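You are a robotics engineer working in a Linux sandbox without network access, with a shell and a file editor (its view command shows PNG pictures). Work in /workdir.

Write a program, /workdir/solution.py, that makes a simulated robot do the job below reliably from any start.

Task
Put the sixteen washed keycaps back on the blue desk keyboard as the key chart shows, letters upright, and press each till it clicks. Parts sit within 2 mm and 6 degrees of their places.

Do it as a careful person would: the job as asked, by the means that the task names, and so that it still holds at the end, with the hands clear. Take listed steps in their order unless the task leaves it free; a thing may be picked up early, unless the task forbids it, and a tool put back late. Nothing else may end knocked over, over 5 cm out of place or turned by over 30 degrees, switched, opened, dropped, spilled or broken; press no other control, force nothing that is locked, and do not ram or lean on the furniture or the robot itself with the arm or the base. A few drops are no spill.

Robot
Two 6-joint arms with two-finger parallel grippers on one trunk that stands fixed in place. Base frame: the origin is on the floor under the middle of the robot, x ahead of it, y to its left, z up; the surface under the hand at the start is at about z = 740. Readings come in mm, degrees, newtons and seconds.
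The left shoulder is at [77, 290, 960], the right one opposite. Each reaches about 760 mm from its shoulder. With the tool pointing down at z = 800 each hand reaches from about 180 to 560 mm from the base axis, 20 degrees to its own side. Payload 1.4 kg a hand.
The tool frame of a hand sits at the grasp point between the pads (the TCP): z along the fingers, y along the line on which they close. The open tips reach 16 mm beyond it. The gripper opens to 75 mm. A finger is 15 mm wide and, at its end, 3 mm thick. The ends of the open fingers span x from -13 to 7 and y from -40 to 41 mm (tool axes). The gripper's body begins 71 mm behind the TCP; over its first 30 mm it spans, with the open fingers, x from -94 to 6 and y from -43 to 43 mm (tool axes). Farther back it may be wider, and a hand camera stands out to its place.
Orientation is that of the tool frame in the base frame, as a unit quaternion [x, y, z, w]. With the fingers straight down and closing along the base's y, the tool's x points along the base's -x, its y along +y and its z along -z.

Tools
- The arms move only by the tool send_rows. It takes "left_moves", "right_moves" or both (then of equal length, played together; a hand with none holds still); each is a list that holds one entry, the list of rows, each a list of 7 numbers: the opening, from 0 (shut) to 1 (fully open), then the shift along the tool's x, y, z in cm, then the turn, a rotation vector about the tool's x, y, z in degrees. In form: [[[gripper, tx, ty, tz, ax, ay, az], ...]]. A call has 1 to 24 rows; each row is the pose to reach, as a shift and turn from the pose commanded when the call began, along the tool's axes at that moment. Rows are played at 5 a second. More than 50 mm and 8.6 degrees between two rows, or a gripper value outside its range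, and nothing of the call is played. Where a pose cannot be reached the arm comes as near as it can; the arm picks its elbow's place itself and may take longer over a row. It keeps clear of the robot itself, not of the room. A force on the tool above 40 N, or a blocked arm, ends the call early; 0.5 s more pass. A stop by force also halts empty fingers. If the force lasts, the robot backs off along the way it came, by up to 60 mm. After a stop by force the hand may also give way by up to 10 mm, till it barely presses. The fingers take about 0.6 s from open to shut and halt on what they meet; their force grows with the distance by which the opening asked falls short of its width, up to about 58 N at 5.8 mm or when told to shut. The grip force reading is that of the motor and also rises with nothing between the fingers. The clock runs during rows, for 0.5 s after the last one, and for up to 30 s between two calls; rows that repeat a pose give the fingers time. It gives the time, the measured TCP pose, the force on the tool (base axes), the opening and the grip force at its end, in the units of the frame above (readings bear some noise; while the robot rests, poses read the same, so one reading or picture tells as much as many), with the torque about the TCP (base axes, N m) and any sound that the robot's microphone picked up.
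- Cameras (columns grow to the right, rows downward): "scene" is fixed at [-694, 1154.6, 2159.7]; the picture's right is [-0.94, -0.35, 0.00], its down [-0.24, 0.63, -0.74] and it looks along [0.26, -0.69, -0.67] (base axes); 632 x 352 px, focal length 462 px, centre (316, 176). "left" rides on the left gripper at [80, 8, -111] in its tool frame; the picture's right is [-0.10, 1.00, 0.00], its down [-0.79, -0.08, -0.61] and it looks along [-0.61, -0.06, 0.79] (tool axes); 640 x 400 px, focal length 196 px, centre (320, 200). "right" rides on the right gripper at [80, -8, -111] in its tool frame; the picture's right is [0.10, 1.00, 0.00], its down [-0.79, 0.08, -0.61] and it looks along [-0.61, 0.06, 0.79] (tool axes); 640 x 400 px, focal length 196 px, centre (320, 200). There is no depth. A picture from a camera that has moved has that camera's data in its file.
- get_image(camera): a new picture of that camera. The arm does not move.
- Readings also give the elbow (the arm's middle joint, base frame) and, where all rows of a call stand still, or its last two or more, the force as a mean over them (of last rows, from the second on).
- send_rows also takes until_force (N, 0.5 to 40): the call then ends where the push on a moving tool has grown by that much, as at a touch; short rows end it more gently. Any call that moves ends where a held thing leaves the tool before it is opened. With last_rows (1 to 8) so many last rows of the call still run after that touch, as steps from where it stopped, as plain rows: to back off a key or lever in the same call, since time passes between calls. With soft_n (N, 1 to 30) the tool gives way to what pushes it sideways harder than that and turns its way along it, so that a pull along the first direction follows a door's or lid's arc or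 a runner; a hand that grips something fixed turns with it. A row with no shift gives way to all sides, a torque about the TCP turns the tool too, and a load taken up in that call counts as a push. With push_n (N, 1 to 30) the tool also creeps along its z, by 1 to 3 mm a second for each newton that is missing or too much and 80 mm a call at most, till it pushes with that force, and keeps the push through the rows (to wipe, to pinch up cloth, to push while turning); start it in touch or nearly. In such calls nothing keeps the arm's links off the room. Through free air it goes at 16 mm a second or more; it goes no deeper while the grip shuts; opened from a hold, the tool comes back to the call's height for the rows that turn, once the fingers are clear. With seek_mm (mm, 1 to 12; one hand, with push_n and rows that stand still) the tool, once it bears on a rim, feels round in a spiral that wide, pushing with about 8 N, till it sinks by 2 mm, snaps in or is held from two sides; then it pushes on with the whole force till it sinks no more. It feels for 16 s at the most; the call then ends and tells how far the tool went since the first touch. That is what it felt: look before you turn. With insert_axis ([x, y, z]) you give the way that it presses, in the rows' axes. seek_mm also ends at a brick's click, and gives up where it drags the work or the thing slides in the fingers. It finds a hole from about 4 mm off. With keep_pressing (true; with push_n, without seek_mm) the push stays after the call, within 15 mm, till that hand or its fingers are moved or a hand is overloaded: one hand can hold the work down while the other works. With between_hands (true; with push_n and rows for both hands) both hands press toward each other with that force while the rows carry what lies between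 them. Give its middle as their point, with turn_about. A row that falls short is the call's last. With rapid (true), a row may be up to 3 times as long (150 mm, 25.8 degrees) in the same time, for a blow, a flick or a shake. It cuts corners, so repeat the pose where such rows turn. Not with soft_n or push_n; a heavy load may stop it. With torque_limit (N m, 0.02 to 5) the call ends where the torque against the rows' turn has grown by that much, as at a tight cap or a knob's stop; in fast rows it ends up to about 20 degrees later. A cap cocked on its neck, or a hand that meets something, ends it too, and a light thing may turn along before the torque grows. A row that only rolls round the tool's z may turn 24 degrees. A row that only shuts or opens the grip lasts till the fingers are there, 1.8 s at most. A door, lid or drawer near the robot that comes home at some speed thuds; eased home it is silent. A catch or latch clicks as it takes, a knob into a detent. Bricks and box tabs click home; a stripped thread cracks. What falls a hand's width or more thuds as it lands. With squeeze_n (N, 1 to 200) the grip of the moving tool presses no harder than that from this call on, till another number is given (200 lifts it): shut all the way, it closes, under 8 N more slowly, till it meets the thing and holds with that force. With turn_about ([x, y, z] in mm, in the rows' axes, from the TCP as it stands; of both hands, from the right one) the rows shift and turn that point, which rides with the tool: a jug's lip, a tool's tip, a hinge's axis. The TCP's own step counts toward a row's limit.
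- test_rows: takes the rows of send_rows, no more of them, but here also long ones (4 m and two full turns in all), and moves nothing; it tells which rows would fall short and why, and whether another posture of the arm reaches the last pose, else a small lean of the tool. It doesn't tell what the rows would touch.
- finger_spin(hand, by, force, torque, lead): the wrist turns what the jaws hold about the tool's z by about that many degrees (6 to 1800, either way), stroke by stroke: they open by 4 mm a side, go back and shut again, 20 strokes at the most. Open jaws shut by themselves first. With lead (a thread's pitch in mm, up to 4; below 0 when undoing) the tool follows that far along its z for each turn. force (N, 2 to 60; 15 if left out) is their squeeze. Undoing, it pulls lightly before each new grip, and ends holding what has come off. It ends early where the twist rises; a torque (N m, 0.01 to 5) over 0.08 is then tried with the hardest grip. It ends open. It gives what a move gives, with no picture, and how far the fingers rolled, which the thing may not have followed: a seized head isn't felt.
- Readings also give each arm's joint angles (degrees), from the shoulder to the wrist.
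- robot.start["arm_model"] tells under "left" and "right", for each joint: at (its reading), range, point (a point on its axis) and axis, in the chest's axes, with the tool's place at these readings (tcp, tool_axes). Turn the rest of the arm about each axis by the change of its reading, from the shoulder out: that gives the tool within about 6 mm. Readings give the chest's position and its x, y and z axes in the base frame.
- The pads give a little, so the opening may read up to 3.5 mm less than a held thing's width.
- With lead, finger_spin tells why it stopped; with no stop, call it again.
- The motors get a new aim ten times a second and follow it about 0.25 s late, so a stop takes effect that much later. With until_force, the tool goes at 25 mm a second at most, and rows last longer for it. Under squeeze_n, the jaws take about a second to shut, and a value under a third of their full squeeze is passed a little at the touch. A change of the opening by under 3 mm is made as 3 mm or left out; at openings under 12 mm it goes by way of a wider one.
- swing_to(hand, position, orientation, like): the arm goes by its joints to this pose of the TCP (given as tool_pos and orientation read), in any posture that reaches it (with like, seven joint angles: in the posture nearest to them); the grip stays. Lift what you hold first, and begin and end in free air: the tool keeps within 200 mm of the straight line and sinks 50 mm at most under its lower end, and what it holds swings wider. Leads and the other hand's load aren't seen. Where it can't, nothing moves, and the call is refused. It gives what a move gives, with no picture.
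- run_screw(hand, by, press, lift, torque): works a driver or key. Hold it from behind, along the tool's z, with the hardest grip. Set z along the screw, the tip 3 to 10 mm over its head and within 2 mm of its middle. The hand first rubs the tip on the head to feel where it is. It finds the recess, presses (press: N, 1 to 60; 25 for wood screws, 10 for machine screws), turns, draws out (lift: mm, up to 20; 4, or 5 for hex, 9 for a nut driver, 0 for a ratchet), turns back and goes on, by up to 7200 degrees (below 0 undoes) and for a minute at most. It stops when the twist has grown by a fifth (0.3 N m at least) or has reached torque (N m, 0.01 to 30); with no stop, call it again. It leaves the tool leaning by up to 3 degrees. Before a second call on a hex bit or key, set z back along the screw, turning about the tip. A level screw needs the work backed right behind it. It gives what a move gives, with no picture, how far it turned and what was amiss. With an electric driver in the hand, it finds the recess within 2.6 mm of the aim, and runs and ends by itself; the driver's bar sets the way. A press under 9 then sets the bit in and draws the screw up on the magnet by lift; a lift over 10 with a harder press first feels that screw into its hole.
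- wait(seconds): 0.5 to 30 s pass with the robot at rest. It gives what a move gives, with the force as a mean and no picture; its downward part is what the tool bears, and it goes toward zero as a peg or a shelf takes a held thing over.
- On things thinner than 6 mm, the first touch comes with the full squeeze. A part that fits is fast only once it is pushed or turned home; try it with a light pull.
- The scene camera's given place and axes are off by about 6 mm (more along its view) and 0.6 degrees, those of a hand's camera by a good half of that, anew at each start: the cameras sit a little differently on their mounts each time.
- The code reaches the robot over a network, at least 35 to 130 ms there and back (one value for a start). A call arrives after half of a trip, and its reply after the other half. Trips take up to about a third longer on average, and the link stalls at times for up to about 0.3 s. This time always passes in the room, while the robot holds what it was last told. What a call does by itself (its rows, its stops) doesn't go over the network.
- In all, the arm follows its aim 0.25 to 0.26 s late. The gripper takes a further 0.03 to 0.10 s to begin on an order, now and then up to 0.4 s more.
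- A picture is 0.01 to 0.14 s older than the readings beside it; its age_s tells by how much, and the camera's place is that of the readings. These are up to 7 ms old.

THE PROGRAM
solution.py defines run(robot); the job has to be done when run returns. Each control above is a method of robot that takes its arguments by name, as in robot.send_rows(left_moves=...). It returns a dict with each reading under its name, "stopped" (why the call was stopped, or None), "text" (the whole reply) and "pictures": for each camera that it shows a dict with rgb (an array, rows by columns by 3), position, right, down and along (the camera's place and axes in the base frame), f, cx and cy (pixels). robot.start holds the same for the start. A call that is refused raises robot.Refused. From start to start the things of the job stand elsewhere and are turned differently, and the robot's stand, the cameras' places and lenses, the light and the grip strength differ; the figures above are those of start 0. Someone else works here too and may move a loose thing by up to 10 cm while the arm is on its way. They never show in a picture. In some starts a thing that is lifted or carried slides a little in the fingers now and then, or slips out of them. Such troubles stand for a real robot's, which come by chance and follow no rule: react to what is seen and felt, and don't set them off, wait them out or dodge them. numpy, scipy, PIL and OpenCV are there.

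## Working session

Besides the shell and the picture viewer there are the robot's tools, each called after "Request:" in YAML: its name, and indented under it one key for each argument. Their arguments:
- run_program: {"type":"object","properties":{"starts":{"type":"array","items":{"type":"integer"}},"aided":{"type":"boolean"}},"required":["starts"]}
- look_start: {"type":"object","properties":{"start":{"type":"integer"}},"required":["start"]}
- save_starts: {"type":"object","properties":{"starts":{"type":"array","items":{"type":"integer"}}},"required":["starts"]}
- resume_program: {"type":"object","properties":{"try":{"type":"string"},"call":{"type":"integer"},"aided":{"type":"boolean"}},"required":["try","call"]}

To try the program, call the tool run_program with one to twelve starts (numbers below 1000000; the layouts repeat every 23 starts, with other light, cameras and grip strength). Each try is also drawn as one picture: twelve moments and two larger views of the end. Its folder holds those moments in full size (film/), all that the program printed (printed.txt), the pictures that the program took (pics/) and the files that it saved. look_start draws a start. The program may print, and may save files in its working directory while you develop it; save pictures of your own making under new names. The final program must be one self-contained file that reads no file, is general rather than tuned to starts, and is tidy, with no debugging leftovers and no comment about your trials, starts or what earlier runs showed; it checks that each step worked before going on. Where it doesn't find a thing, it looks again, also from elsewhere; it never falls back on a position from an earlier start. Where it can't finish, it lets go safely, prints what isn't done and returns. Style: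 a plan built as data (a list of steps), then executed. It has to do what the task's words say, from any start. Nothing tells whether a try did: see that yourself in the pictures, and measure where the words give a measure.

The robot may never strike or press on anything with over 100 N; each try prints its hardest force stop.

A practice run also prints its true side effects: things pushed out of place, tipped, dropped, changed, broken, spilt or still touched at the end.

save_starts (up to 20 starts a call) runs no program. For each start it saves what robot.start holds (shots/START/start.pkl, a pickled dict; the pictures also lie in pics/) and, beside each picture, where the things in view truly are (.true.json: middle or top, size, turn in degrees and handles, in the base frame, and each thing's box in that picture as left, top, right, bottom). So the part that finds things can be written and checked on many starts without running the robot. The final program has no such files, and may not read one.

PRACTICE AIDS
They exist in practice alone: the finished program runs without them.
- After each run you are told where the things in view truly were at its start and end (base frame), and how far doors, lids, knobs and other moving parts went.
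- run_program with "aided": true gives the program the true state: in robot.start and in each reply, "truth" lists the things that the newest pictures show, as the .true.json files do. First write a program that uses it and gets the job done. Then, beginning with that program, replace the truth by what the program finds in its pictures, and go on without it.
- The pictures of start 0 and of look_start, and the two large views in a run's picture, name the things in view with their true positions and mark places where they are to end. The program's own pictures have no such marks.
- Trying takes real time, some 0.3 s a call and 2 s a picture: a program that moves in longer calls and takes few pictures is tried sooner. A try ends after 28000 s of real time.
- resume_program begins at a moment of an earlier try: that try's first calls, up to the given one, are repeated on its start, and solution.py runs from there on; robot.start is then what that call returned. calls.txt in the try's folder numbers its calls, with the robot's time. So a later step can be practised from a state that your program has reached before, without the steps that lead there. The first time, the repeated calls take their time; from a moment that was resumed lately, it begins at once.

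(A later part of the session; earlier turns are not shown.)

```bash
cd /workdir; cat src/p5_plan.py
```

```text
# ---------------------------------------------------------------- choosing grasps and viewpoints

GRIP_HEIGHT = 7.0  # of the fingers' lowest edge over the cap's base; lower, they jam between the keys
DEEP_GRIP_HEIGHT = 5.0  # for a cap that only goes to another spot on the table
FINGER_ROOM = 4.5  # beside a cap, for each open finger
HOVER = 45.0
CARRY_HEIGHT = KEY_TOPS + 18
TRAVEL_HEIGHT = 805.0
PITCHES = (12, -12, 20, -20, 27, -27, 33, -33, 38, -37, 43, 47)
GRIPPER_BODY = np.r_[box((4, -46, -96), (-48, 0, 48), (-87, -120)), box((-5, -87), (-40, 40), (-190, -260))]
CAMERA_BODY = apply(shift(78, 0, -127) @ turn("y", -37.5), box((-13, 13), (-21, 21), (0, -26)))
HAND_BODY = np.r_[GRIPPER_BODY, CAMERA_BODY]
TRUNK = (shift(0, 0, 890), (140, 450, 30))

Grasp = namedtuple("Grasp", "side hold width pitch skew")  # hold: the tip's pose in the cap's frame
Move = namedtuple("Move", "cost action grasp goal")  # goal: the cap's pose on the table afterwards
NO_MOVE = Move(math.inf, None, None, None)


def lowest_edge(pitch):
    """The point of the fingers' ends that meets a cap's sloping sides."""
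    return np.array([5 if pitch > 0 else -8, 0, 0])


def hand_points(opening):
    """Points on the outside of the hand, in the tip's frame."""
    fingers = [(x, sign * (opening / 2 + thickness), -up)
               for up, thickness in ((0, 2.6), (8, 3.8), (16, 5), (24, 6.3), (40, 11), (60, 19))
               for x in (5, -1.5 - up / 2, -8 - 0.9 * up) for sign in (1, -1)]
    return np.r_[fingers, HAND_BODY]


def box_distance(points, T, half):
    """The distance from the nearest of the points to a box with its middle at T."""
    outside = np.abs(apply(inverse(T), points)) - half
    return float((np.linalg.norm(np.maximum(outside, 0), axis=1) + np.minimum(outside.max(1), 0)).min())


def shortfall(value, least, ample):
    """A cost that rises from 0 at `ample` to 1 at `least`, and is infinite below."""
    return math.inf if value < least else max(0.0, (ample - value) / (ample - least)) ** 2


def grip_height(grasp):
    """Of the fingers' lowest edge over the cap's base."""
    return apply(grasp.hold, lowest_edge(grasp.pitch))[2]


def pick_pose(T, grasp):
    """The tip's pose for gripping a cap that lies at T; the closing fingers undo a skew."""
    return T @ turn("z", grasp.skew) @ grasp.hold


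def pick_opening(grasp):
    skew = math.radians(abs(grasp.skew))
    return grasp.width and grasp.width * (math.cos(skew) + math.sin(skew)) + 2 * FINGER_ROOM


def doubt(grasp, failed):
    """A cost for each grasp like this one that has failed."""
    return 2 * sum(grasp.side == other.side and length(between(grasp.hold, other.hold)[3:]) < 45 for other in failed)


def grasps(key, T, height=GRIP_HEIGHT):
    """Ways to hold a cap that lies at T by two opposite sides."""
    for side, yaw, pitch in itertools.product(SIDES, (0, 90, 180, 270), PITCHES):
        width = 2 * key.half if yaw % 180 else 18.0
        across = (T @ turn("z", yaw))[:3, 1]
        if width > 45 or abs(across[2]) > 0.3:
            continue
        if upright(T):
            hold = level(0, 0, height, yaw) @ turn("y", 180 - pitch) @ shift(*-lowest_edge(pitch))
        else:
            frame = level(*apply(T, (0, 0, 1)), math.degrees(math.atan2(-across[0], across[1])))
            hold = inverse(T) @ frame @ turn("y", 180 - pitch) @ shift(z=3.5)
        yield Grasp(side, hold, width, pitch, 0)


def rough_grasps(key, T):
    """Grasps that only serve to carry a cap: askew on a small one, off the middle of a long one."""
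    for grasp in grasps(key, T, DEEP_GRIP_HEIGHT) if abs(T[2, 2]) > 0.9 else ():
        if key.half < 10:
            yield from (grasp._replace(skew=skew) for skew in (-14, 14, -28, 28))
        elif grasp.width < 19:
            yield from (grasp._replace(hold=shift(share * key.half) @ grasp.hold) for share in (-0.35, 0.35, -0.7, 0.7))


def hooks(key, T, way):
    """Ways to set shut fingers behind a cap that lies at T, so as to draw it along this direction."""
    fingers = hand_points(0)[:-len(HAND_BODY)]
    for side, lean, roll in itertools.product(SIDES, (0, 20, 30, 38, 45), (0, -90, 90)):
        x, y, _ = middle(T) - SHOULDER[side]
        hand = turn("z", math.degrees(math.atan2(y, x))) @ turn("y", -lean) @ turn("z", roll) @ DOWN
        hand[2, 3] = TABLE + 3 - apply(hand, fingers)[:, 2].min()
        for gap in range(12, 100, 3):
            pose = shift(*(middle(T)[:2] - gap * way)) @ hand
            if box_distance(apply(pose, fingers), T @ shift(z=CAP_HEIGHT / 2), (key.half, 9, 5.5)) > 5:
                yield Grasp(side, inverse(T) @ pose, 0, lean, 0)
                break


def grasp_cost(grasp):
    off_middle = max(abs(grasp.hold[0, 3]) - 10, 0) if grasp.width else 0
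    return (grasp.pitch / 25) ** 2 + 0.4 * (grasp.width > 19) + abs(grasp.skew) / 10 + off_middle / 10


def resting(key, T):
    """A cap with the orientation of T on the table, over the origin."""
    return on_table(key, shift(*-middle(T)) @ T)


def tumbles(key, T, grasp):
    """Tilts in which to let go of an overturned cap so that it falls on a face nearer its base."""
    goal, slack = (SIDE_TILT, 22) if tilt(T) > 150 else (0, 42)
    for pitch in PITCHES:
        rest = resting(key, pick_pose(T, grasp) @ turn("y", grasp.pitch - pitch) @ inverse(grasp.hold))
        if abs(tilt(rest) - goal) < slack:
            lowest = apply(rest @ grasp.hold, hand_points(grasp.width)[:6])[:, 2].min()
            cost = 4 * ((tilt(rest) - goal) / slack) ** 2 + (pitch / 30) ** 2
            yield cost, shift(z=max(1.0, TABLE + 3 - lowest)) @ rest


class Planner:
    """Rates poses of the hands for reach and clearance, and picks the next move of a cap."""

    def __init__(self, scene):
        self.scene = scene

    def reach_cost(self, side, T):
        q = self.scene.estimate.joints(side, T)
        across = -SIDES[side] * T[1, 3]
        return (shortfall(joint_room(q), 5, 15) + 4 * shortfall(q[2] - STRAIGHT_ELBOW, 20, 58)
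                + shortfall(260 - across, 0, 160))

    def pose_cost(self, side, T, opening, name=None, on_keyboard=False):
        """How awkward it is to come down to this pose; the cap `name` is no obstacle."""
        cost = self.reach_cost(side, T)
        if cost == math.inf:
            return cost
        cost = max(cost, self.reach_cost(side, shift(z=HOVER) @ T))
        points = apply(T, hand_points(opening))
        body = points[-len(HAND_BODY):]
        cost += shortfall(body[:, 2].min() - TABLE, 8, 30) + shortfall(points[:, 2].min() - TABLE, 1, 2)
        for part, least in ((GRIPPER_BODY, 14), (CAMERA_BODY, 3)):
            cost += 2 * shortfall(min(box_distance(apply(T, part) + (0, 0, up), *TRUNK) for up in (0, HOVER)), least, least + 20)
        if not self.scene.has_keyboard or cost == math.inf:
            return cost
        board = self.scene.pose("keyboard") @ shift(z=-13)
        cost += shortfall(box_distance(body, board, (*BOARD_HALF, 13)), 3, 20)
        if on_keyboard:
            return cost
        cost += 2 * shortfall(box_distance(points, board, (*BOARD_HALF, 13)), -2, 8)
        for other in self.scene.lying - {name}:
            place = self.scene.pose(other) @ shift(z=CAP_HEIGHT / 2)
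            if length(place[:2, 3] - T[:2, 3]) < 220:
                cost += 2 * shortfall(box_distance(points, place, (KEYS[other].half, 9, 5.5)), -4, 6)
        low = points[(points[:, 2] < TABLE + 45) & (np.linalg.norm(points[:, :2] - T[:2, 3], axis=1) > 25)]
        return cost + 0.1 * np.count_nonzero(~self.scene.is_bare(low))

    def pick_cost(self, key, T, grasp):
        return self.pose_cost(grasp.side, pick_pose(T, grasp), pick_opening(grasp), key.name)

    def is_free(self, key, spot, margin=22):
        """Whether there is bare table all round the spot, away from the keyboard and the other caps."""
        room = key.half + margin
        ring = box(np.linspace(-room, room, 7), np.linspace(-room, room, 7), (0,))[:, :2]
        ring = ring[np.linalg.norm(ring, axis=1) <= room + 1]
        return (box_distance([(*spot, KEY_TOPS)], self.scene.pose("keyboard"), (*BOARD_HALF, 1)) > room + 10
                and self.scene.is_bare(spot + ring).all()
                and all(length(spot - self.scene.place(other)) > room + KEYS[other].half
                        for other in self.scene.lying - {key.name}))

    def is_way_free(self, key, T, goal):
        """Whether a cap can slide from pose T to the goal without meeting anything."""
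        ring = box(np.linspace(-key.half, key.half, 7), (-9, 0, 9), (CAP_HEIGHT / 2,))
        swept = np.concatenate([apply(T + (goal - T) * share, ring) for share in np.linspace(0.25, 1, 6)])
        ahead = swept[np.abs(apply(inverse(T), swept)[:, :2] / (key.half + 16, 25)).max(1) > 1]
        return (box_distance(swept, self.scene.pose("keyboard") @ shift(z=-13), (*BOARD_HALF, 13)) > 0
                and self.scene.is_bare(ahead).sum() >= 0.8 * len(ahead)
                and all(box_distance(swept, self.scene.pose(other), (KEYS[other].half, 9, 11)) > 8
                        for other in self.scene.lying - {key.name}))

    def free_spots(self, key, *places):
        """Free spots with what it costs to go by them between these places, cheapest first."""
        spots = [spot for spot in box(range(240, 580, 30), range(-360, 361, 30), (0,))[:, :2] if self.is_free(key, spot)]
        return sorted(((sum(length(spot - place) for place in places) / 400, spot) for spot in spots), key=first)

    def best_spot(self, key, spots, rest, needs, limit=math.inf):
        """The cheapest way to stand the cap as `rest` on a spot, so that it suits the grasps `needs`."""
        best = math.inf, None
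        for way, spot in spots:
            for yaw in range(0, 360, 30) if way < limit else ():
                cost, goal = way, level(*spot, 0, yaw) @ rest
                for grasp in needs:
                    cost += self.pick_cost(key, goal, grasp) if cost < limit else 0
                if cost < limit:
                    best, limit = (cost, goal), cost
        return best

    def push_cost(self, side, T):
        """How awkward it is to push down at this pose of the tip: the pose commanded must clear the trunk too."""
        cost = self.pose_cost(side, T, 18, on_keyboard=True)
        if cost < math.inf:
            commanded = forward(side, pushing(side, self.scene.estimate.joints(side, T), 17))
            for part, least in ((GRIPPER_BODY, 30), (CAMERA_BODY, 16)):
                cost += np.interp(box_distance(apply(commanded, part), *TRUNK), (least, least + 12), (2, 0))
        return cost

    def stem_cost(self, key, side, held):
        """The cost of bringing a cap so held to its stem, and the pose held: a blank cap fits both ways round."""
        pitch = -math.degrees(math.asin(held[0, 2]))
        if abs(held[1, 0]) > 0.7 and not (-30 < pitch < -16 or pitch > 16):  # the fingers would rest on the next row
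            return math.inf, held
        options = [(0.0, held), (0.3 if key.legend is None else math.inf, held @ turn("z", 180))]
        return min(((cost + self.push_cost(side, self.scene.slot(key) @ inverse(pose)), pose)
                    for cost, pose in cheapest(options, 2)), key=first)

    def endings(self, key, T, grasp):
        """What a grasp can achieve, and at what cost: the stem for an upright cap, else a tumble."""
        if upright(T):
            return [(2 * grasp_cost(grasp) + self.stem_cost(key, grasp.side, inverse(grasp.hold))[0], None)]
        return list(tumbles(key, T, grasp))

    def direct(self, key, T, failed, spots):
        """The cheapest move that takes the cap straight to an ending."""
        moves = [(self.pick_cost(key, T, grasp) + doubt(grasp, failed) + cost, grasp, goal)
                 for grasp in grasps(key, T) for cost, goal in self.endings(key, T, grasp)]
        best = NO_MOVE
        for cost, grasp, goal in cheapest(moves, 6):
            if goal is not None:
                more, goal = self.best_spot(key, spots, goal, [grasp], best.cost - cost)
                cost += more
            if cost < best.cost:
                best = Move(cost, "insert" if goal is None else "carry", grasp, goal)
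        return best

    def relay(self, key, T, failed, spots, best):
        """A move to a free spot from which an ending can be reached, if that is cheaper than `best`."""
        picks = [(self.pick_cost(key, T, grasp) + doubt(grasp, failed) + grasp_cost(grasp) / 2, grasp)
                 for grasp in (*grasps(key, T, DEEP_GRIP_HEIGHT), *(rough_grasps(key, T) if best.cost > 5 else ()))]
        ends = [(cost + doubt(grasp, failed), grasp) for grasp in grasps(key, T) for cost, _ in self.endings(key, T, grasp)]
        for (pick, now), (end, later) in itertools.product(cheapest(picks, 4), cheapest(ends, 4)):
            cost = pick + end + 2
            more, goal = self.best_spot(key, spots, resting(key, T), [later, now._replace(skew=0)], best.cost - cost)
            if cost + more < best.cost:
                best = Move(cost + more, "carry", now, goal)
        return best

    def drag(self, key, T, failed):
        """The cheapest move that draws the cap over the table to where it can be gripped."""
        options = []
        for angle, distance in itertools.product(np.radians(range(0, 360, 20)), (30, 50, 70)):
            way = np.array([math.cos(angle), math.sin(angle)])
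            goal = shift(*distance * way) @ T
            if self.is_way_free(key, T, goal):
                grip = min(self.pick_cost(key, goal, grasp) + grasp_cost(grasp) for grasp in grasps(key, goal))
                options.append((min(grip, 8 + min(length(goal[:2, 3] - p[:2]) for p in SHOULDER.values()) / 50), way, goal))
        moves = [(4 + grip + self.pick_cost(key, T, hook) + self.pick_cost(key, goal, hook) + grasp_cost(hook) / 2
                  + doubt(hook, failed), "drag", hook, goal)
                 for grip, way, goal in cheapest(options, 20) for hook in hooks(key, T, way)]
        return Move(*min(moves + [NO_MOVE], key=first))

    def on_keys(self, key, failed, action, height=GRIP_HEIGHT, yaw=0):
        """The cheapest way to grip a cap that lies on the keyboard at this key's place."""
        options = (grasp._replace(hold=turn("z", yaw) @ grasp.hold) for grasp in grasps(key, np.eye(4), height))
        return Move(*min(((self.endings(key, np.eye(4), grasp)[0][0] + doubt(grasp, failed), action, grasp, None)
                          for grasp in options), key=first))

    def salvage(self, key, x, y, yaw, failed):
        """A stand-in for the key at the place on the keyboard where its cap has fallen, and a move to grip it there.

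        The tries take turns between a cap that sticks out and one that has sunk into an empty slot.
        """
        for slot in (KEYS[name] for name in WASHED if name not in self.scene.seated):
            if len(failed) % 2 and abs(x - slot.x) < slot.half and abs(y - slot.y) < 8:
                room = max(slot.half - key.half, 0)
                key = key._replace(x=np.clip(x, slot.x - room, slot.x + room), y=slot.y)
                return key, self.on_keys(key, failed, "salvage")
        key = key._replace(x=x, y=y)
        return key, self.on_keys(key, failed, "salvage", CAP_HEIGHT + (2, 0, 0, 1)[len(failed) % 4], yaw)

    def next_move(self, key, failed):
        """The best next move of a cap that lies on the table, given the grasps that have failed."""
        T = self.scene.pose(key.name)
        spots = self.free_spots(key, T[:2, 3], self.scene.slot(key)[:2, 3])
        best = self.relay(key, T, failed, spots, self.direct(key, T, failed, spots))
        if best.cost > 12 and any(cheapest(self.endings(key, T, grasp), 1) for grasp in grasps(key, T)):
            return min(best, self.drag(key, T, failed), key=first)
        return best

    def viewpoints(self, spot, height):
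        """Sides and poses from which a hand's camera looks down on the spot, best first."""
        views = []
        for side, swing, back in itertools.product(SIDES, (0, -45, 45, -90, 90), range(0, 200, 30)):
            out = np.asarray(spot, float) - SHOULDER[side][:2]
            yaw = math.degrees(math.atan2(out[1], out[0])) + swing
            T = level(*(spot - back * out / length(out)), height, yaw) @ shift(28) @ DOWN
            cost = self.pose_cost(side, T, FULL_OPENING, on_keyboard=True) + back / 40 + abs(swing) / 90
            views.append((cost, side, swing, T))
        best = {}
        for cost, side, swing, T in cheapest(views, len(views)):
            best.setdefault((side, swing), (cost, side, T))
        return list(best.values())
```

```bash
cd /workdir; cat src/p3_scene.py src/p4_arm.py
```

```text
# ---------------------------------------------------------------- what the pictures have shown

WORK_AREA = ((140, 740), (-500, 500))
MAP_FRAME, MAP_HALF, MAP_SCALE = shift(440, 0, TABLE), (400, 600), 0.2
BOARD_BOX = box((-BOARD_HALF[0], BOARD_HALF[0]), (-BOARD_HALF[1], BOARD_HALF[1]), (TABLE - KEY_TOPS, -8))
KEYS_BOX = box((-141, 141), (-46, 46), (0,))
SIDE_TILT = 90 + math.degrees(math.atan2(CAP_TAPER, CAP_HEIGHT))
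RESTS = (np.eye(4), turn("x", 180), turn("x", SIDE_TILT), turn("y", SIDE_TILT))  # on its base, top, side or end

Blob = namedtuple("Blob", "place size mask")


def on_table(key, T):
    """The same pose, raised or lowered till the cap touches the table."""
    return shift(z=TABLE - apply(T, cap_corners(key))[:, 2].min()) @ T


def middle(T):
    """The middle of a cap with this pose."""
    return apply(T, (0, 0, CAP_HEIGHT / 2))


def tilt(T):
    return math.degrees(math.acos(max(-1.0, min(1.0, T[2, 2]))))


def upright(T):
    return tilt(T) < 30


class Scene:
    """The keyboard, the caps that lie on the table, bare table, and spots where something unread lies."""

    def __init__(self):
        self.estimate = Estimate()
        self.has_keyboard = False
        self.seated = set()
        self.on_stem = set()  # caps that were last seen on their stems, clicked or not
        self.lying = set()
        self.unread = []
        self.bare = np.zeros([2 * round(half * MAP_SCALE) + 1 for half in MAP_HALF[::-1]], bool)

    def pose(self, name):
        return self.estimate.pose(name)

    def place(self, name):
        """Where the cap is, or was last."""
        return middle(self.pose(name))[:2]

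    def astray(self):
        """The caps that were seen once, but are neither on their stems nor known to stand upright."""
        standing = {name for name in self.lying if upright(self.pose(name))}
        return [name for name in WASHED if name in self.estimate.placed and name not in self.seated | self.on_stem | standing]

    def slot(self, key):
        """The cap's pose when it is home."""
        return self.pose("keyboard") @ shift(key.x, key.y, -CAP_HEIGHT)

    def camera(self, picture):
        return self.estimate.tip(picture.side, picture.q) @ picture.mount

    def in_camera(self, picture, T):
        return inverse(self.camera(picture)) @ T

    def is_bare(self, points):
        """Whether the table under each point has been seen bare."""
        x, y = (np.asarray(points)[..., :2] - MAP_FRAME[:2, 3]).T * MAP_SCALE
        rows, columns = self.bare.shape
        return self.bare[np.clip(np.rint(rows // 2 - y), 0, rows - 1).astype(int),
                         np.clip(np.rint(columns // 2 + x), 0, columns - 1).astype(int)]

    def see_keyboard(self, picture, search=True):
        """Fix the keyboard from its legends; with `search`, wherever in the picture it may be."""
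        missing = set(WASHED) - self.seated

        def guesses():
            if self.has_keyboard:
                yield self.pose("keyboard"), False
            if search:
                yield from ((T, True) for T in keyboard_guesses(picture, self.camera(picture), missing))

        for T, anew in guesses():
            match = locate_keyboard(picture, self.in_camera(picture, T), missing, 12 if anew else 8)
            if match and (not anew or len(match[0]) >= 10) and self.estimate.see(picture, "keyboard", T, *match, 0.3):
                self.has_keyboard = True
                return True
        return False

    def see_stems(self, picture):
        """Note which caps show on their stems, in a picture in which the keyboard has been fixed."""
        visible = picture.open_view(10)
        for key in (KEYS[name] for name in WASHED if name not in self.lying):
            top = self.in_camera(picture, self.slot(key) @ shift(z=CAP_HEIGHT))
            if not picture.shows(top, visible, 0.8):
                continue
            if key.legend is None:
                bar, row = (picture.rectify(picture.grey, top @ shift(y=y), (30, 4), 1) for y in (0, KEY_PITCH))
                score = np.percentile(bar, 25) / max(np.percentile(row, 85), 1.0)
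            else:
                score = find_legend(picture, top, key, 3)[0]
            if score > 0.72:
                self.on_stem.add(key.name)
            elif score < 0.5:
                self.on_stem.discard(key.name)

    def table_view(self, picture):
        """A mask of the pixels that neither the hand nor the keyboard hides."""
        board = picture.outline(self.in_camera(picture, self.pose("keyboard")), np.r_[BOARD_BOX, KEYS_BOX])
        return picture.open_view() & 1 - grow(board, 2)

    def map_table(self, picture):
        """Note where the picture shows the table bare, and where it shows something on it."""
        frame = self.in_camera(picture, MAP_FRAME)
        view, warm = self.table_view(picture), grow(picture.warm, 1)
        y, x = np.indices(self.bare.shape) / MAP_SCALE
        near = np.hypot(x - MAP_HALF[0] - inverse(frame)[0, 3], MAP_HALF[1] - y - inverse(frame)[1, 3])
        seen = (picture.rectify(view, frame, MAP_HALF, MAP_SCALE) > 0) & (near < 1.3 * inverse(frame)[2, 3])
        self.bare[seen] = picture.rectify(warm, frame, MAP_HALF, MAP_SCALE)[seen] == 0

    def blob(self, picture, patch, view):
        """A patch that is not of the table's colour as a blob, or None if it cannot be a cap."""
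        plane = self.in_camera(picture, shift(z=TABLE + CAP_HEIGHT / 2))
        place, sides, _ = cv2.minAreaRect(picture.on_plane(plane, pixels_of(patch)).astype(np.float32))
        if 9 < min(sides) < 70 and max(sides) < 190 and all(a < p < b for p, (a, b) in zip(place, WORK_AREA)):
            return Blob(np.array(place), max(sides), grow(patch, 4) & view & 1 - grow(picture.warm & view & 1 - patch, 1))
        return None

    def fit_resting(self, picture, key, T, mask, legend=True, rounds=8):
        """Fit a cap that keeps the same face on the table: cost and pose, both poses in the camera."""
        up = self.camera(picture)[2, :3] @ T[:3, :3]
        freedom = [(3, 0, 0, 0, 0, 0), (0, 3, 0, 0, 0, 0), (0, 0, 3, 0, 0, 0), (0, 0, 0, *(20 * up))]
        return fit_cap(picture, key, T, mask, freedom, legend and up[2] > 0.9, rounds)

    def fit_blob(self, picture, blob, key, rest, turns):
        """Fit the cap, tilted as `rest` and turned by about one of `turns`, to the blob."""
        def start(yaw):
            T = on_table(key, turn("z", yaw) @ rest)
            return self.in_camera(picture, shift(*(blob.place - middle(T)[:2])) @ T)

        starts = [self.fit_resting(picture, key, start(yaw), blob.mask, False, 0) for yaw in turns]
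        return self.fit_resting(picture, key, min(starts, key=lambda fit: fit[0])[1], blob.mask, False)

    def read_blob(self, picture, blob):
        """The upright cap that this blob is and its pose in the camera, or None."""
        fits = []
        for half in {KEYS[name].half for name in WASHED}:
            keys = [KEYS[name] for name in WASHED if KEYS[name].half == half]
            if -4 < blob.size - 2 * half < 16:
                turns = range(0, 90, 15) if half < 10 else range(0, 180, 10 if half < 30 else 4)
                fits.append((*self.fit_blob(picture, blob, keys[0], np.eye(4), turns), keys))
        for cost, T, keys in sorted(fits, key=lambda f: f[0]):
            if cost > 0.5:
                break
            if keys[0].legend is None:
                return keys[0], T
            (best, key, T), (second, _, _) = read_cap(picture, T, keys)[:2]
            if best > 0.75 and 1 - second > 1.5 * (1 - best):
                return key, T
        return None

    def read_fallen(self, picture, blob):
        """The stray cap that this blob is if it lies on its top or a side, and its pose in the camera, or None."""
        def distance(name):
            return length(self.place(name) - blob.place)

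        if picture.load or any(distance(name) < 15 and upright(self.pose(name)) for name in self.lying):
            return None
        strays = sorted((name for name in self.astray() if distance(name) < 220), key=distance, reverse=True)
        for key in {KEYS[name].half: KEYS[name] for name in strays}.values():
            if -6 < blob.size - 2 * key.half < 16:
                turns = range(0, 360, 15 if key.half < 30 else 5)
                standing, on_top, *on_side = (self.fit_blob(picture, blob, key, rest, turns) for rest in RESTS)
                if on_top[0] < 0.55 and hollowness(picture, key, on_top[1]) > 0.08:
                    return key, on_top[1]
                cost, T = min(on_side, key=first)
                if cost < min(0.5, 0.85 * standing[0], 0.85 * on_top[0]):
                    return key, T
        return None

    def see_cap(self, picture, key, T, mask):
        """Fix a cap on the table, given its rough pose in the camera."""
        cost, T = self.fit_resting(picture, key, T, mask)
        if cost > 0.6:
            return False
        seen = self.camera(picture) @ T
        if key.name in self.lying and (key.legend is None or not upright(seen)):
            alike = [turn("z", yaw) for yaw in range(0, 360, 90 if key.half < 10 else 180)]
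            same = min(alike, key=lambda U: length(between(self.pose(key.name), seen @ U)[3:]))
            T, seen = T @ same, seen @ same
        points = cap_corners(key)[:4] * 0.4 + (0, 0, CAP_HEIGHT / 2)
        if not self.estimate.see(picture, key.name, on_table(key, seen), points, picture.project(T, points), 0.5):
            return False
        self.lying = {name for name in self.lying if length(self.place(name) - self.place(key.name)) > 9} | {key.name}
        return True

    def see_blob(self, picture, blob):
        """Read a blob and fix the cap that it is; give its name, or None."""
        reading = self.read_blob(picture, blob)
        if reading is None or reading[0].legend is None:
            reading = self.read_fallen(picture, blob) or reading
        if reading and reading[0].name not in self.seated and self.see_cap(picture, *reading, blob.mask):
            return reading[0].name
        return None

    def see_table(self, picture):
        """Read the caps that show well enough, and note the other blobs; give the names that were read."""
        self.map_table(picture)
        view, read = self.table_view(picture), set()
        waiting = patches(picture.warm & view)
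        while waiting:
            patch = waiting.pop()
            blob = self.blob(picture, patch, view)
            if blob is None:
                continue
            legible = picture.sharpness(self.in_camera(picture, shift(*blob.place, TABLE + CAP_HEIGHT))) > 0.72
            if legible and (name := self.see_blob(picture, blob)):
                read.add(name)
            elif legible and (parts := split(patch)):
                waiting += parts
            elif all(length(blob.place - spot) > 20 for spot in self.unread):
                self.unread.append(blob.place)
        around = box((-5, 0, 5), (-5, 0, 5), (0,))[:, :2]
        self.lying = {name for name in self.lying if not self.is_bare(self.place(name) + around).all()}
        self.unread = [spot for spot in self.unread if not self.is_bare(spot + around).all()
                       and all(length(spot - self.place(name)) > 20 for name in self.lying)]
        self.on_stem -= read
        return read

    def track_cap(self, picture, key):
        """Fix a cap that should still be within a few millimetres of its known place."""
        T = self.in_camera(picture, self.pose(key.name))
        view, warm = self.table_view(picture), picture.warm
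        near = picture.outline(T, cap_corners(key, 4))
        _, labels = cv2.connectedComponents(warm & view)
        counts = np.bincount(labels[(near & warm & view) > 0], minlength=1)
        mask = (labels == counts.argmax()).astype(np.uint8) & warm
        mask = grow(mask, 4) & grow(near, 6) & view & (1 - grow(warm - mask, 1))
        return counts.max() > 40 and self.see_cap(picture, key, T, mask)


# ---------------------------------------------------------------- moving an arm

FULL_OPENING = 75.0
STIFFNESS = np.array([80, 80, 80, 15, 10, 10])  # N m a radian
DITHER = np.array([0.45, 1.0, -0.75, 0.65, 0.7, 0.65])  # about each joint's play under friction
USUAL_DROOP = np.array([0.0, 0.0, -1.5])

Load = namedtuple("Load", "key grasp pose opening")  # pose: the cap's, in the tip's frame


def pose_from(rotation, position):
    T = np.eye(4)
    T[:3, :3], T[:3, 3] = rotation.as_matrix(), position
    return T


def pushing(side, q, force):
    """The joint angles to command for an arm that is held at q to push down with this force."""
    _, J = jacobian(lambda angles: forward(side, angles)[2:3, 3], q, 0.01)
    return q - force * J[0] * math.degrees(1) ** 2 / 1000 / STIFFNESS


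class Arm:
    """One arm with its gripper and camera."""

    def __init__(self, robot, side, estimate):
        self.robot, self.side, self.estimate = robot, side, estimate
        self.command = self.read(robot.start)
        self.asked_opening = self.opening
        self.command_known = True
        self.droop = USUAL_DROOP
        self.load = None
        self.clicked = False
        self.parked = False
        data = robot.start["pictures"][side]
        axes = Rotation.from_matrix(np.array([data["right"], data["down"], data["along"]]).T)
        self.mount = inverse(self.command) @ pose_from(axes, data["position"])

    def read(self, reply):
        tcp = pose_from(Rotation.from_quat(reply[f"{self.side}_orientation"]), reply[f"{self.side}_tool_pos"])
        self.q = backward(self.side, tcp @ TCP_TO_TIP)
        self.opening, self.joint_readings = reply[f"{self.side}_opening"], reply[f"{self.side}_joint angles"]
        self.estimate.moved(self.side, self.q)
        return tcp @ TCP_TO_TIP

    def tip(self):
        return self.estimate.tip(self.side, self.q)

    def look(self):
        data = self.robot.get_image(camera=self.side)["pictures"][self.side]
        return Picture(data, self.side, self.q, self.opening, self.mount, self.load)

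    def rows(self, postures):
        """The rows that lead from the commanded pose through these joint angles."""
        start = self.command @ inverse(TCP_TO_TIP)
        steps = (between(start, forward(self.side, q) @ inverse(TCP_TO_TIP)) for q in postures)
        grip = min(self.asked_opening / FULL_OPENING, 1.0)
        return {f"{self.side}_moves": [[[grip, *map(float, v[:3] / 10), *map(float, v[3:])] for v in steps]]}

    def play(self, postures, **options):
        """Pass through these joint angles, with rows between those that lie far apart."""
        path, last = [], backward(self.side, self.command)
        for q in postures:
            step = between(forward(self.side, last), forward(self.side, q))
            count = math.ceil(max(length(step[:3]) / 42, length(step[3:]) / 7.5, np.abs(q - last).max() / 12, 1))
            path += [last + (q - last) * (i + 1) / count for i in range(count)]
            last = q
        self.parked = False
        try:
            reply = self.robot.send_rows(**self.rows(path[:24]), **options)
        except self.robot.Refused as refusal:
            raise Trouble(f"a move was refused: {refusal}") from refusal
        measured, text, end = self.read(reply), reply["text"], forward(self.side, path[:24][-1])
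        self.clicked |= "snap" in text or "click" in text
        stopped = reply["stopped"] or "is now the measured one" in text
        self.command = measured if stopped else end
        self.command_known &= not (stopped or "out of reach" in text)
        if self.load and ("left the tool" in text or self.opening < 8):
            self.estimate.lose(self.load.key.name, self.tip() @ self.load.pose)
            self.load = None
            raise Trouble("it slipped from the fingers")
        if stopped or ("out of reach" in text and length(between(measured, end)[:3]) > 50):
            raise Trouble(reply["stopped"] or "the arm could not go there")
        if path[24:]:
            self.play(path[24:], **options)

    def anchor(self):
        """In free air, command the present pose anew: after a stop, the pose commanded is not known well."""
        tcp = forward(self.side, self.q) @ inverse(TCP_TO_TIP)
        with contextlib.suppress(self.robot.Refused):
            self.read(self.robot.swing_to(hand=self.side, position=tcp[:3, 3].tolist(), like=list(self.joint_readings),
                                          orientation=Rotation.from_matrix(tcp[:3, :3]).as_quat().tolist()))
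            self.command, self.command_known, self.droop = tcp @ TCP_TO_TIP, True, USUAL_DROOP

    def set_opening(self, opening, **options):
        self.asked_opening = opening
        self.play([backward(self.side, self.command)] * 3, **options)

    def shut(self, squeeze):
        """Shut the fingers and give them time to come to rest."""
        self.set_opening(0, squeeze_n=squeeze)
        self.set_opening(0)

    def aim(self, T):
        """The joint angles to command for the tip to come to this pose."""
        return np.clip(self.estimate.joints(self.side, shift(*-self.droop) @ T), JOINT_LOW + 2, JOINT_HIGH - 1)

    def aimed(self, q):
        """The pose to which the tip comes when these joint angles are commanded."""
        return shift(*self.droop) @ self.estimate.tip(self.side, q)

    def route(self, T, height, step=40.0):
        """Joint angles that lead up to `height`, over, and down to the pose T."""
        def raised(pose):
            return shift(z=max(0.0, height - pose[2, 3])) @ pose

        def straight(A, B):
            count = math.ceil(length(B[:3, 3] - A[:3, 3]) / step)
            return [self.aim(shift(*(A[:3, 3] - B[:3, 3]) * (1 - (i + 1) / count)) @ B) for i in range(count)]

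        start = self.aimed(backward(self.side, self.command))
        begin, end = self.aim(raised(start)), self.aim(raised(T))
        span = between(raised(start), raised(T))
        count = math.ceil(max(length(span[:3]) / step, np.abs(end - begin).max() / 7, 1))
        over = []
        for i in range(1, count + 1):
            q = begin + (end - begin) * i / count
            pose = self.aimed(q)
            wanted = raised(start)[2, 3] + (raised(T)[2, 3] - raised(start)[2, 3]) * i / count
            levelled = self.aim(shift(z=wanted - pose[2, 3]) @ pose)
            over.append(levelled if joint_room(levelled) > 3 else q)
        return straight(start, raised(start)) + over + straight(raised(T), T)

    def travel(self, T, height=0.0, step=40.0):
        if not self.command_known and self.tip()[2, 3] > KEY_TOPS + 12:
            self.anchor()
        self.play(self.route(T, height, step))

    def rise(self, height, step=10.0):
        """Straight up to this height, if the tip is below it."""
        if self.tip()[2, 3] < height - 3:
            self.travel(shift(z=height - self.tip()[2, 3]) @ self.tip(), step=step)

    def shake(self, q, amplitude=1.9, **options):
        """Command these joint angles with a fading dither, so that friction does not hold the joints back."""
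        swings = [q + DITHER * (-1) ** i * a for i, a in enumerate(np.linspace(amplitude, 0.4, 12))]
        self.play([q, *swings, q], **options)

    def settle(self, T, tolerance, tries, point=(0, 0, 0)):
        """Bring a point of the hand to where it is at pose T, within this tolerance (level, vertical)."""
        for _ in range(tries):
            self.shake(self.aim(T))
            miss = apply(self.tip(), point) - apply(T, point)
            gain = np.interp(self.q[2], (50, 70), (0.25, 0.7 if length(miss) > 3 else 0.35))  # a straight arm scatters
            self.droop = np.clip(self.droop + gain * miss, -10, 10)
            if length(miss[:2]) < tolerance[0] and abs(miss[2]) < tolerance[1]:
                return True
        return False

    def push(self, T, force, **options):
        """Push straight down on what holds the tip at pose T."""
        self.shake(pushing(self.side, self.aim(T), force), 1.3, **options)
```

```bash
cd /workdir; cat src/p1_base.py
```

```text
"""Put the sixteen washed keycaps back on the keyboard and press each till it clicks.

The hand cameras find the keyboard and read the loose caps. A Kalman filter learns from every
picture how far each arm truly lies from its readings. Each cap is gripped by two side faces,
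carried low to its stem and pushed down till it clicks.

Units are mm, degrees and newtons; a pose is a 4 x 4 matrix. A hand's pose is that of its tip, the
middle of the fingers' ends. A cap's frame lies in its open base, x along the legend and z up.
"""
import base64
import contextlib
import itertools
import math
from collections import namedtuple

import cv2
import numpy as np
from scipy.ndimage import map_coordinates
from scipy.spatial.transform import Rotation
from scipy.special import ndtr

# ---------------------------------------------------------------- the keyboard and its caps

TABLE = 740.0
KEY_TOPS = 766.0
KEY_PITCH = 19.05
BOARD_HALF = (149.0, 54.0)
KEYS_HALF = (143, 48)
CAP_HEIGHT = 11.0
CAP_TAPER = 2.3
CAP_WALL = 1.3

CHART = (
    "Esc 1 2 3 4 5 6 7 8 9 0 - = Back:2",
    "Tab:1.5 Q W E R T Y U I O P [ ] \\:1.5",
    "Caps:1.75 A S D F G H J K L ; ' Enter:2.25",
    "Shift:2.25 Z X C V B N M , . / RShift:2.75",
    "Ctrl:1.25 Fn:1.25 Alt:1.25 Space:6.25 RAlt:1.25 RFn:1.25 Menu:1.25 RCtrl:1.25",
)
WASHED = "Space Tab Back Enter W R Y P D G K C B M 3 7".split()

# All legends as they lie on the keyboard: a one-bit PNG of SHEET_SCALE pixels a millimetre.
SHEET_SCALE = 3
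SHEET_PNG = """
@SHEET@
"""

Key = namedtuple("Key", "name x y half colour legend")


def read_chart():
    """Each key's place on the keyboard, half length, colour and legend."""
    png = np.frombuffer(base64.b64decode(SHEET_PNG), np.uint8)
    sheet = cv2.imdecode(png, cv2.IMREAD_GRAYSCALE).astype(np.float32) / 255
    sheet = cv2.GaussianBlur(sheet, (0, 0), 0.45 * SHEET_SCALE)
    keys = {}
    for row, line in enumerate(CHART):
        left = -7.5
        for word in line.split():
            name, _, units = word.partition(":")
            units = float(units or 1)
            x, y = (left + units / 2) * KEY_PITCH, (2 - row) * KEY_PITCH
            half = (units * KEY_PITCH - 1.05) / 2
            colour = "orange" if name in ("Esc", "Enter") else "cream" if units in (1, 6.25) else "grey"
            size = (2 * round(SHEET_SCALE * min(half - 3.5, 12.5)) + 1, 11 * SHEET_SCALE)
            centre = ((sheet.shape[1] - 1) / 2 + x * SHEET_SCALE, (sheet.shape[0] - 1) / 2 - y * SHEET_SCALE)
            legend = None if name == "Space" else cv2.getRectSubPix(sheet, size, centre)
            keys[name] = Key(name, x, y, half, colour, legend)
            left += units
    return keys


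KEYS = read_chart()


class Trouble(Exception):
    """A step did not work."""


class KeyboardGone(Trouble):
    """The keyboard does not show where it should."""


# ---------------------------------------------------------------- geometry

def nudge(v):
    """The pose of a shift v[:3] and a rotation vector v[3:]."""
    T = np.eye(4)
    T[:3, :3] = cv2.Rodrigues(np.radians(v[3:]))[0]
    T[:3, 3] = v[:3]
    return T


def shift(x=0.0, y=0.0, z=0.0):
    T = np.eye(4)
    T[:3, 3] = x, y, z
    return T


def turn(axis, angle):
    i, j = {"x": (1, 2), "y": (2, 0), "z": (0, 1)}[axis]
    c, s = math.cos(math.radians(angle)), math.sin(math.radians(angle))
    T = np.eye(4)
    T[i, i], T[i, j], T[j, i], T[j, j] = c, -s, s, c
    return T


def level(x, y, z, yaw):
    return shift(x, y, z) @ turn("z", yaw)


def inverse(T):
    U = np.eye(4)
    U[:3, :3] = T[:3, :3].T
    U[:3, 3] = -T[:3, 3] @ T[:3, :3]
    return U


def apply(T, points):
    return np.asarray(points, float) @ T[:3, :3].T + T[:3, 3]


def between(A, B):
    """The shift and rotation vector that lead from pose A to pose B, in A's axes."""
    T = inverse(A) @ B
    return np.r_[T[:3, 3], np.degrees(cv2.Rodrigues(T[:3, :3])[0].ravel())]


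def heading(T):
    return math.degrees(math.atan2(T[1, 0], T[0, 0]))


def length(v):
    return float(np.linalg.norm(v))


def first(option):
    return option[0]


def cheapest(options, count):
    """Of options that begin with their cost, so many of the cheapest that are possible at all."""
    return sorted((option for option in options if option[0] < math.inf), key=first)[:count]


def box(xs, ys, zs):
    return np.array(list(itertools.product(xs, ys, zs)), float)


def cap_corners(key, margin=0.0):
    """The four corners of the cap's base, then those of its top."""
    ring = np.array([(-1, -1), (1, -1), (1, 1), (-1, 1)])
    base = np.array([key.half, 9.0]) + margin
    return np.r_[np.c_[ring * base, np.zeros(4)], np.c_[ring * (base - CAP_TAPER), np.full(4, CAP_HEIGHT)]]


def jacobian(function, x, step):
    value = function(x)
    columns = [(function(x + d) - value) / d.sum() for d in np.eye(len(x)) * step]
    return value, np.array(columns).T


def robust_fit(residuals, spread, rounds=8):
    """The parameters, expected within `spread` of zero, that make the residuals small.

    The residuals are in units of their noise; large ones count less. Also gives their mean cost.
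    """
    spread = np.asarray(spread, float)
    x = np.zeros(len(spread))
    for _ in range(rounds):
        r, J = jacobian(residuals, x, 0.03)
        weighted = J.T / (1 + (r / 2) ** 2)
        step = np.linalg.solve(weighted @ J + np.diag(spread ** -2), weighted @ r + x / spread ** 2)
        x -= step / max(1.0, np.abs(step[:3]).max() / 8)
        if np.abs(step).max() < 0.03:
            break
    return x, float(np.log1p((residuals(x) / 2) ** 2).mean())


# ---------------------------------------------------------------- the arms' kinematics

SIDES = {"left": 1, "right": -1}
DOWN = turn("y", 180)
TCP_TO_TIP = shift(2, 0, 16)
WRIST_TO_TIP = shift(44, 0, 166.3) @ TCP_TO_TIP
SHOULDER = {side: np.array([60.0, 300.0 * sign, 960.0]) for side, sign in SIDES.items()}
SHOULDER_OFFSET, UPPER_ARM, FOREARM, WRIST = 20.0, 264.0, math.hypot(245, 60), 74.0
STRAIGHT_ELBOW = math.degrees(math.atan2(60, 245))
JOINT_LOW = np.array([-148, -88, STRAIGHT_ELBOW, -88, 2, -118])
JOINT_HIGH = np.array([173, 118, 175, 88, 178, 118])


def link_angles(q):
    """Upper arm and forearm from straight up, the wrist from straight down, in radians."""
    return math.radians(q[1]), math.radians(q[1] + q[2] - STRAIGHT_ELBOW), math.radians(q[1] + q[2] + q[3] - 180)


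def forward(side, q):
    """The tip's pose at these six joint angles."""
    sign = SIDES[side]
    upper, fore, wrist = link_angles(q)
    out = SHOULDER_OFFSET + UPPER_ARM * math.sin(upper) + FOREARM * math.sin(fore) - WRIST * math.sin(wrist)
    up = UPPER_ARM * math.cos(upper) + FOREARM * math.cos(fore) - WRIST * math.cos(wrist)
    return (level(*SHOULDER[side], -sign * q[0]) @ shift(out, 0, up) @ turn("y", math.degrees(wrist))
            @ turn("x", sign * (q[4] - 90)) @ turn("z", sign * q[5]) @ DOWN @ WRIST_TO_TIP)


def backward(side, T):
    """The joint angles for this pose of the tip; out of reach, the elbow comes out straight."""
    sign = SIDES[side]
    x, y, z = T[:3, 3] - T[:3, :3] @ WRIST_TO_TIP[:3, 3] - SHOULDER[side]
    swing = math.degrees(math.atan2(y, x))
    M = turn("z", -swing) @ T @ DOWN
    wrist = math.atan2(M[0, 2], M[2, 2])
    out = math.hypot(x, y) - SHOULDER_OFFSET + WRIST * math.sin(wrist)
    up = z + WRIST * math.cos(wrist)
    cosine = (out ** 2 + up ** 2 - UPPER_ARM ** 2 - FOREARM ** 2) / (2 * UPPER_ARM * FOREARM)
    bend = math.acos(max(-1.0, min(1.0, cosine)))
    upper = math.degrees(math.atan2(out, up) - math.atan2(FOREARM * math.sin(bend), UPPER_ARM + FOREARM * math.cos(bend)))
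    elbow = math.degrees(bend) + STRAIGHT_ELBOW
    return np.array([-sign * swing, upper, elbow, math.degrees(wrist) + 180 - upper - elbow,
                     90 - sign * math.degrees(math.asin(max(-1.0, min(1.0, M[1, 2])))),
                     sign * math.degrees(math.atan2(M[1, 0], M[1, 1]))])


def joint_room(q):
    """Degrees to the nearest limit of a joint."""
    return float(min((q - JOINT_LOW).min(), (JOINT_HIGH - q).min()))


# ---------------------------------------------------------------- where arms and things truly are

class Estimate:
    """A Kalman filter over both arms' errors and the places of the keyboard and the caps.

    An arm's errors are its joints' offsets, their sag, a shift of its base, a shift of its hand, and
    a remainder that holds only near the present posture. A thing has x, y and a turn about z.
    """

    ARM_SPREAD = np.array([2, 2, 2, 2, 2, 2] + [1, 1, 1] + [6, 6, 6, 0.2, 0.2, 0.2]
                          + [1, 1, 1, 0.4, 0.4, 0.4] + [0.8, 0.8, 0.8, 0.15, 0.15, 0.15])
    REMAINDER = slice(21, 27)

    def __init__(self):
        sizes = dict.fromkeys(SIDES, len(self.ARM_SPREAD)) | dict.fromkeys(["keyboard", *WASHED], 3)
        ends = np.cumsum(list(sizes.values()))
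        self.index = {name: np.arange(end - size, end) for (name, size), end in zip(sizes.items(), ends)}
        self.x = np.zeros(ends[-1])
        self.P = np.diag(np.r_[self.ARM_SPREAD, self.ARM_SPREAD, np.ones(3 + 3 * len(WASHED))] ** 2)
        self.placed = {}
        self.posture = {}

    @staticmethod
    def joint_errors(q, errors):
        upper, fore, wrist = map(math.sin, link_angles(q))
        return errors[:6] + np.r_[0, errors[6:9] * (upper + fore - 1.2, fore - 0.8, -2 * wrist), 0, 0]

    def tip(self, side, q, errors=None):
        """Where the tip truly is at these joint readings."""
        e = self.x[self.index[side]] if errors is None else errors
        return nudge(e[9:15]) @ forward(side, q + self.joint_errors(q, e)) @ nudge(e[15:21] + e[self.REMAINDER])

    def joints(self, side, T):
        """The joint readings at which the tip truly is at this pose."""
        e = self.x[self.index[side]]
        q = backward(side, inverse(nudge(e[9:15])) @ T @ inverse(nudge(e[15:21] + e[self.REMAINDER])))
        return q - self.joint_errors(q - e[:6], e)

    def pose(self, name, offset=None):
        x, y, yaw = self.x[self.index[name]] if offset is None else offset
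        T = turn("z", yaw) @ self.placed[name]
        T[:3, 3] = self.placed[name][:3, 3] + (x, y, 0)
        return T

    def put(self, name, T, spread=30.0):
        """Forget where the thing was; it is now at about this pose."""
        i = self.index[name]
        self.placed[name] = T
        self.x[i] = self.P[i, :] = self.P[:, i] = 0
        self.loosen(name, spread)

    def lose(self, name, T):
        """The thing has fallen from about this pose."""
        self.put(name, shift(*T[:2, 3], TABLE))

    def loosen(self, name, spread):
        i = self.index[name]
        self.P[i, i] += np.array([1, 1, 0.25]) * spread ** 2

    def moved(self, side, q):
        """The remainder of an arm's error fades as its posture changes."""
        keep = 0.98 * math.exp(-length(q - self.posture.get(side, q)) / 40)
        i = self.index[side][self.REMAINDER]
        self.x[i] *= keep
        self.P[i, :] *= keep
        self.P[:, i] *= keep
        self.P[i, i] += (1 - keep ** 2) * self.ARM_SPREAD[self.REMAINDER] ** 2
        self.posture[side] = q

    def update(self, index, residuals, gate=math.inf):
        """Take in residuals, in units of their noise, unless they surprise by more than `gate`."""
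        before = x = self.x[index]
        for _ in range(4):
            r, J = jacobian(residuals, x, 0.01)
            innovation = J @ (x - before) - r
            cross = self.P[:, index] @ J.T
            S = J @ cross[index] + np.eye(len(r))
            weights = np.linalg.solve(S, innovation)
            x = before + cross[index] @ weights
        if (x - before) @ J.T @ weights > gate:
            return False
        self.x += cross @ weights
        self.P -= cross @ np.linalg.solve(S, cross.T)
        self.P = (self.P + self.P.T) / 2
        return True

    def feel(self, side, q, point, height):
        """Take in that this point of the hand is at this height."""
        self.update(self.index[side], lambda e: (apply(self.tip(side, q, e), [point])[:, 2] - height) / 0.6, gate=30)

    def see(self, picture, name, rough, points, pixels, noise):
        """Take in that these points of a thing show at these pixels.

        If that cannot be where the thing was, it has been moved to about the pose `rough`.
        """
        def residuals(x):
            camera = self.tip(picture.side, picture.q, x[:-3]) @ picture.mount
            return (picture.project(inverse(camera) @ self.pose(name, x[-3:]), points) - pixels).ravel() / noise

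        index = np.r_[self.index[picture.side], self.index[name]]
        if name in self.placed:
            change = between(self.pose(name), rough)
            if length(change[:3]) < 70 and length(change[3:]) < 20 and self.update(index, residuals, gate=30):
                return True
        kept = self.x.copy(), self.P.copy(), dict(self.placed)
        self.put(name, rough)
        if self.update(index, residuals, gate=60):
            return True
        self.x, self.P, self.placed = kept
        return False
```

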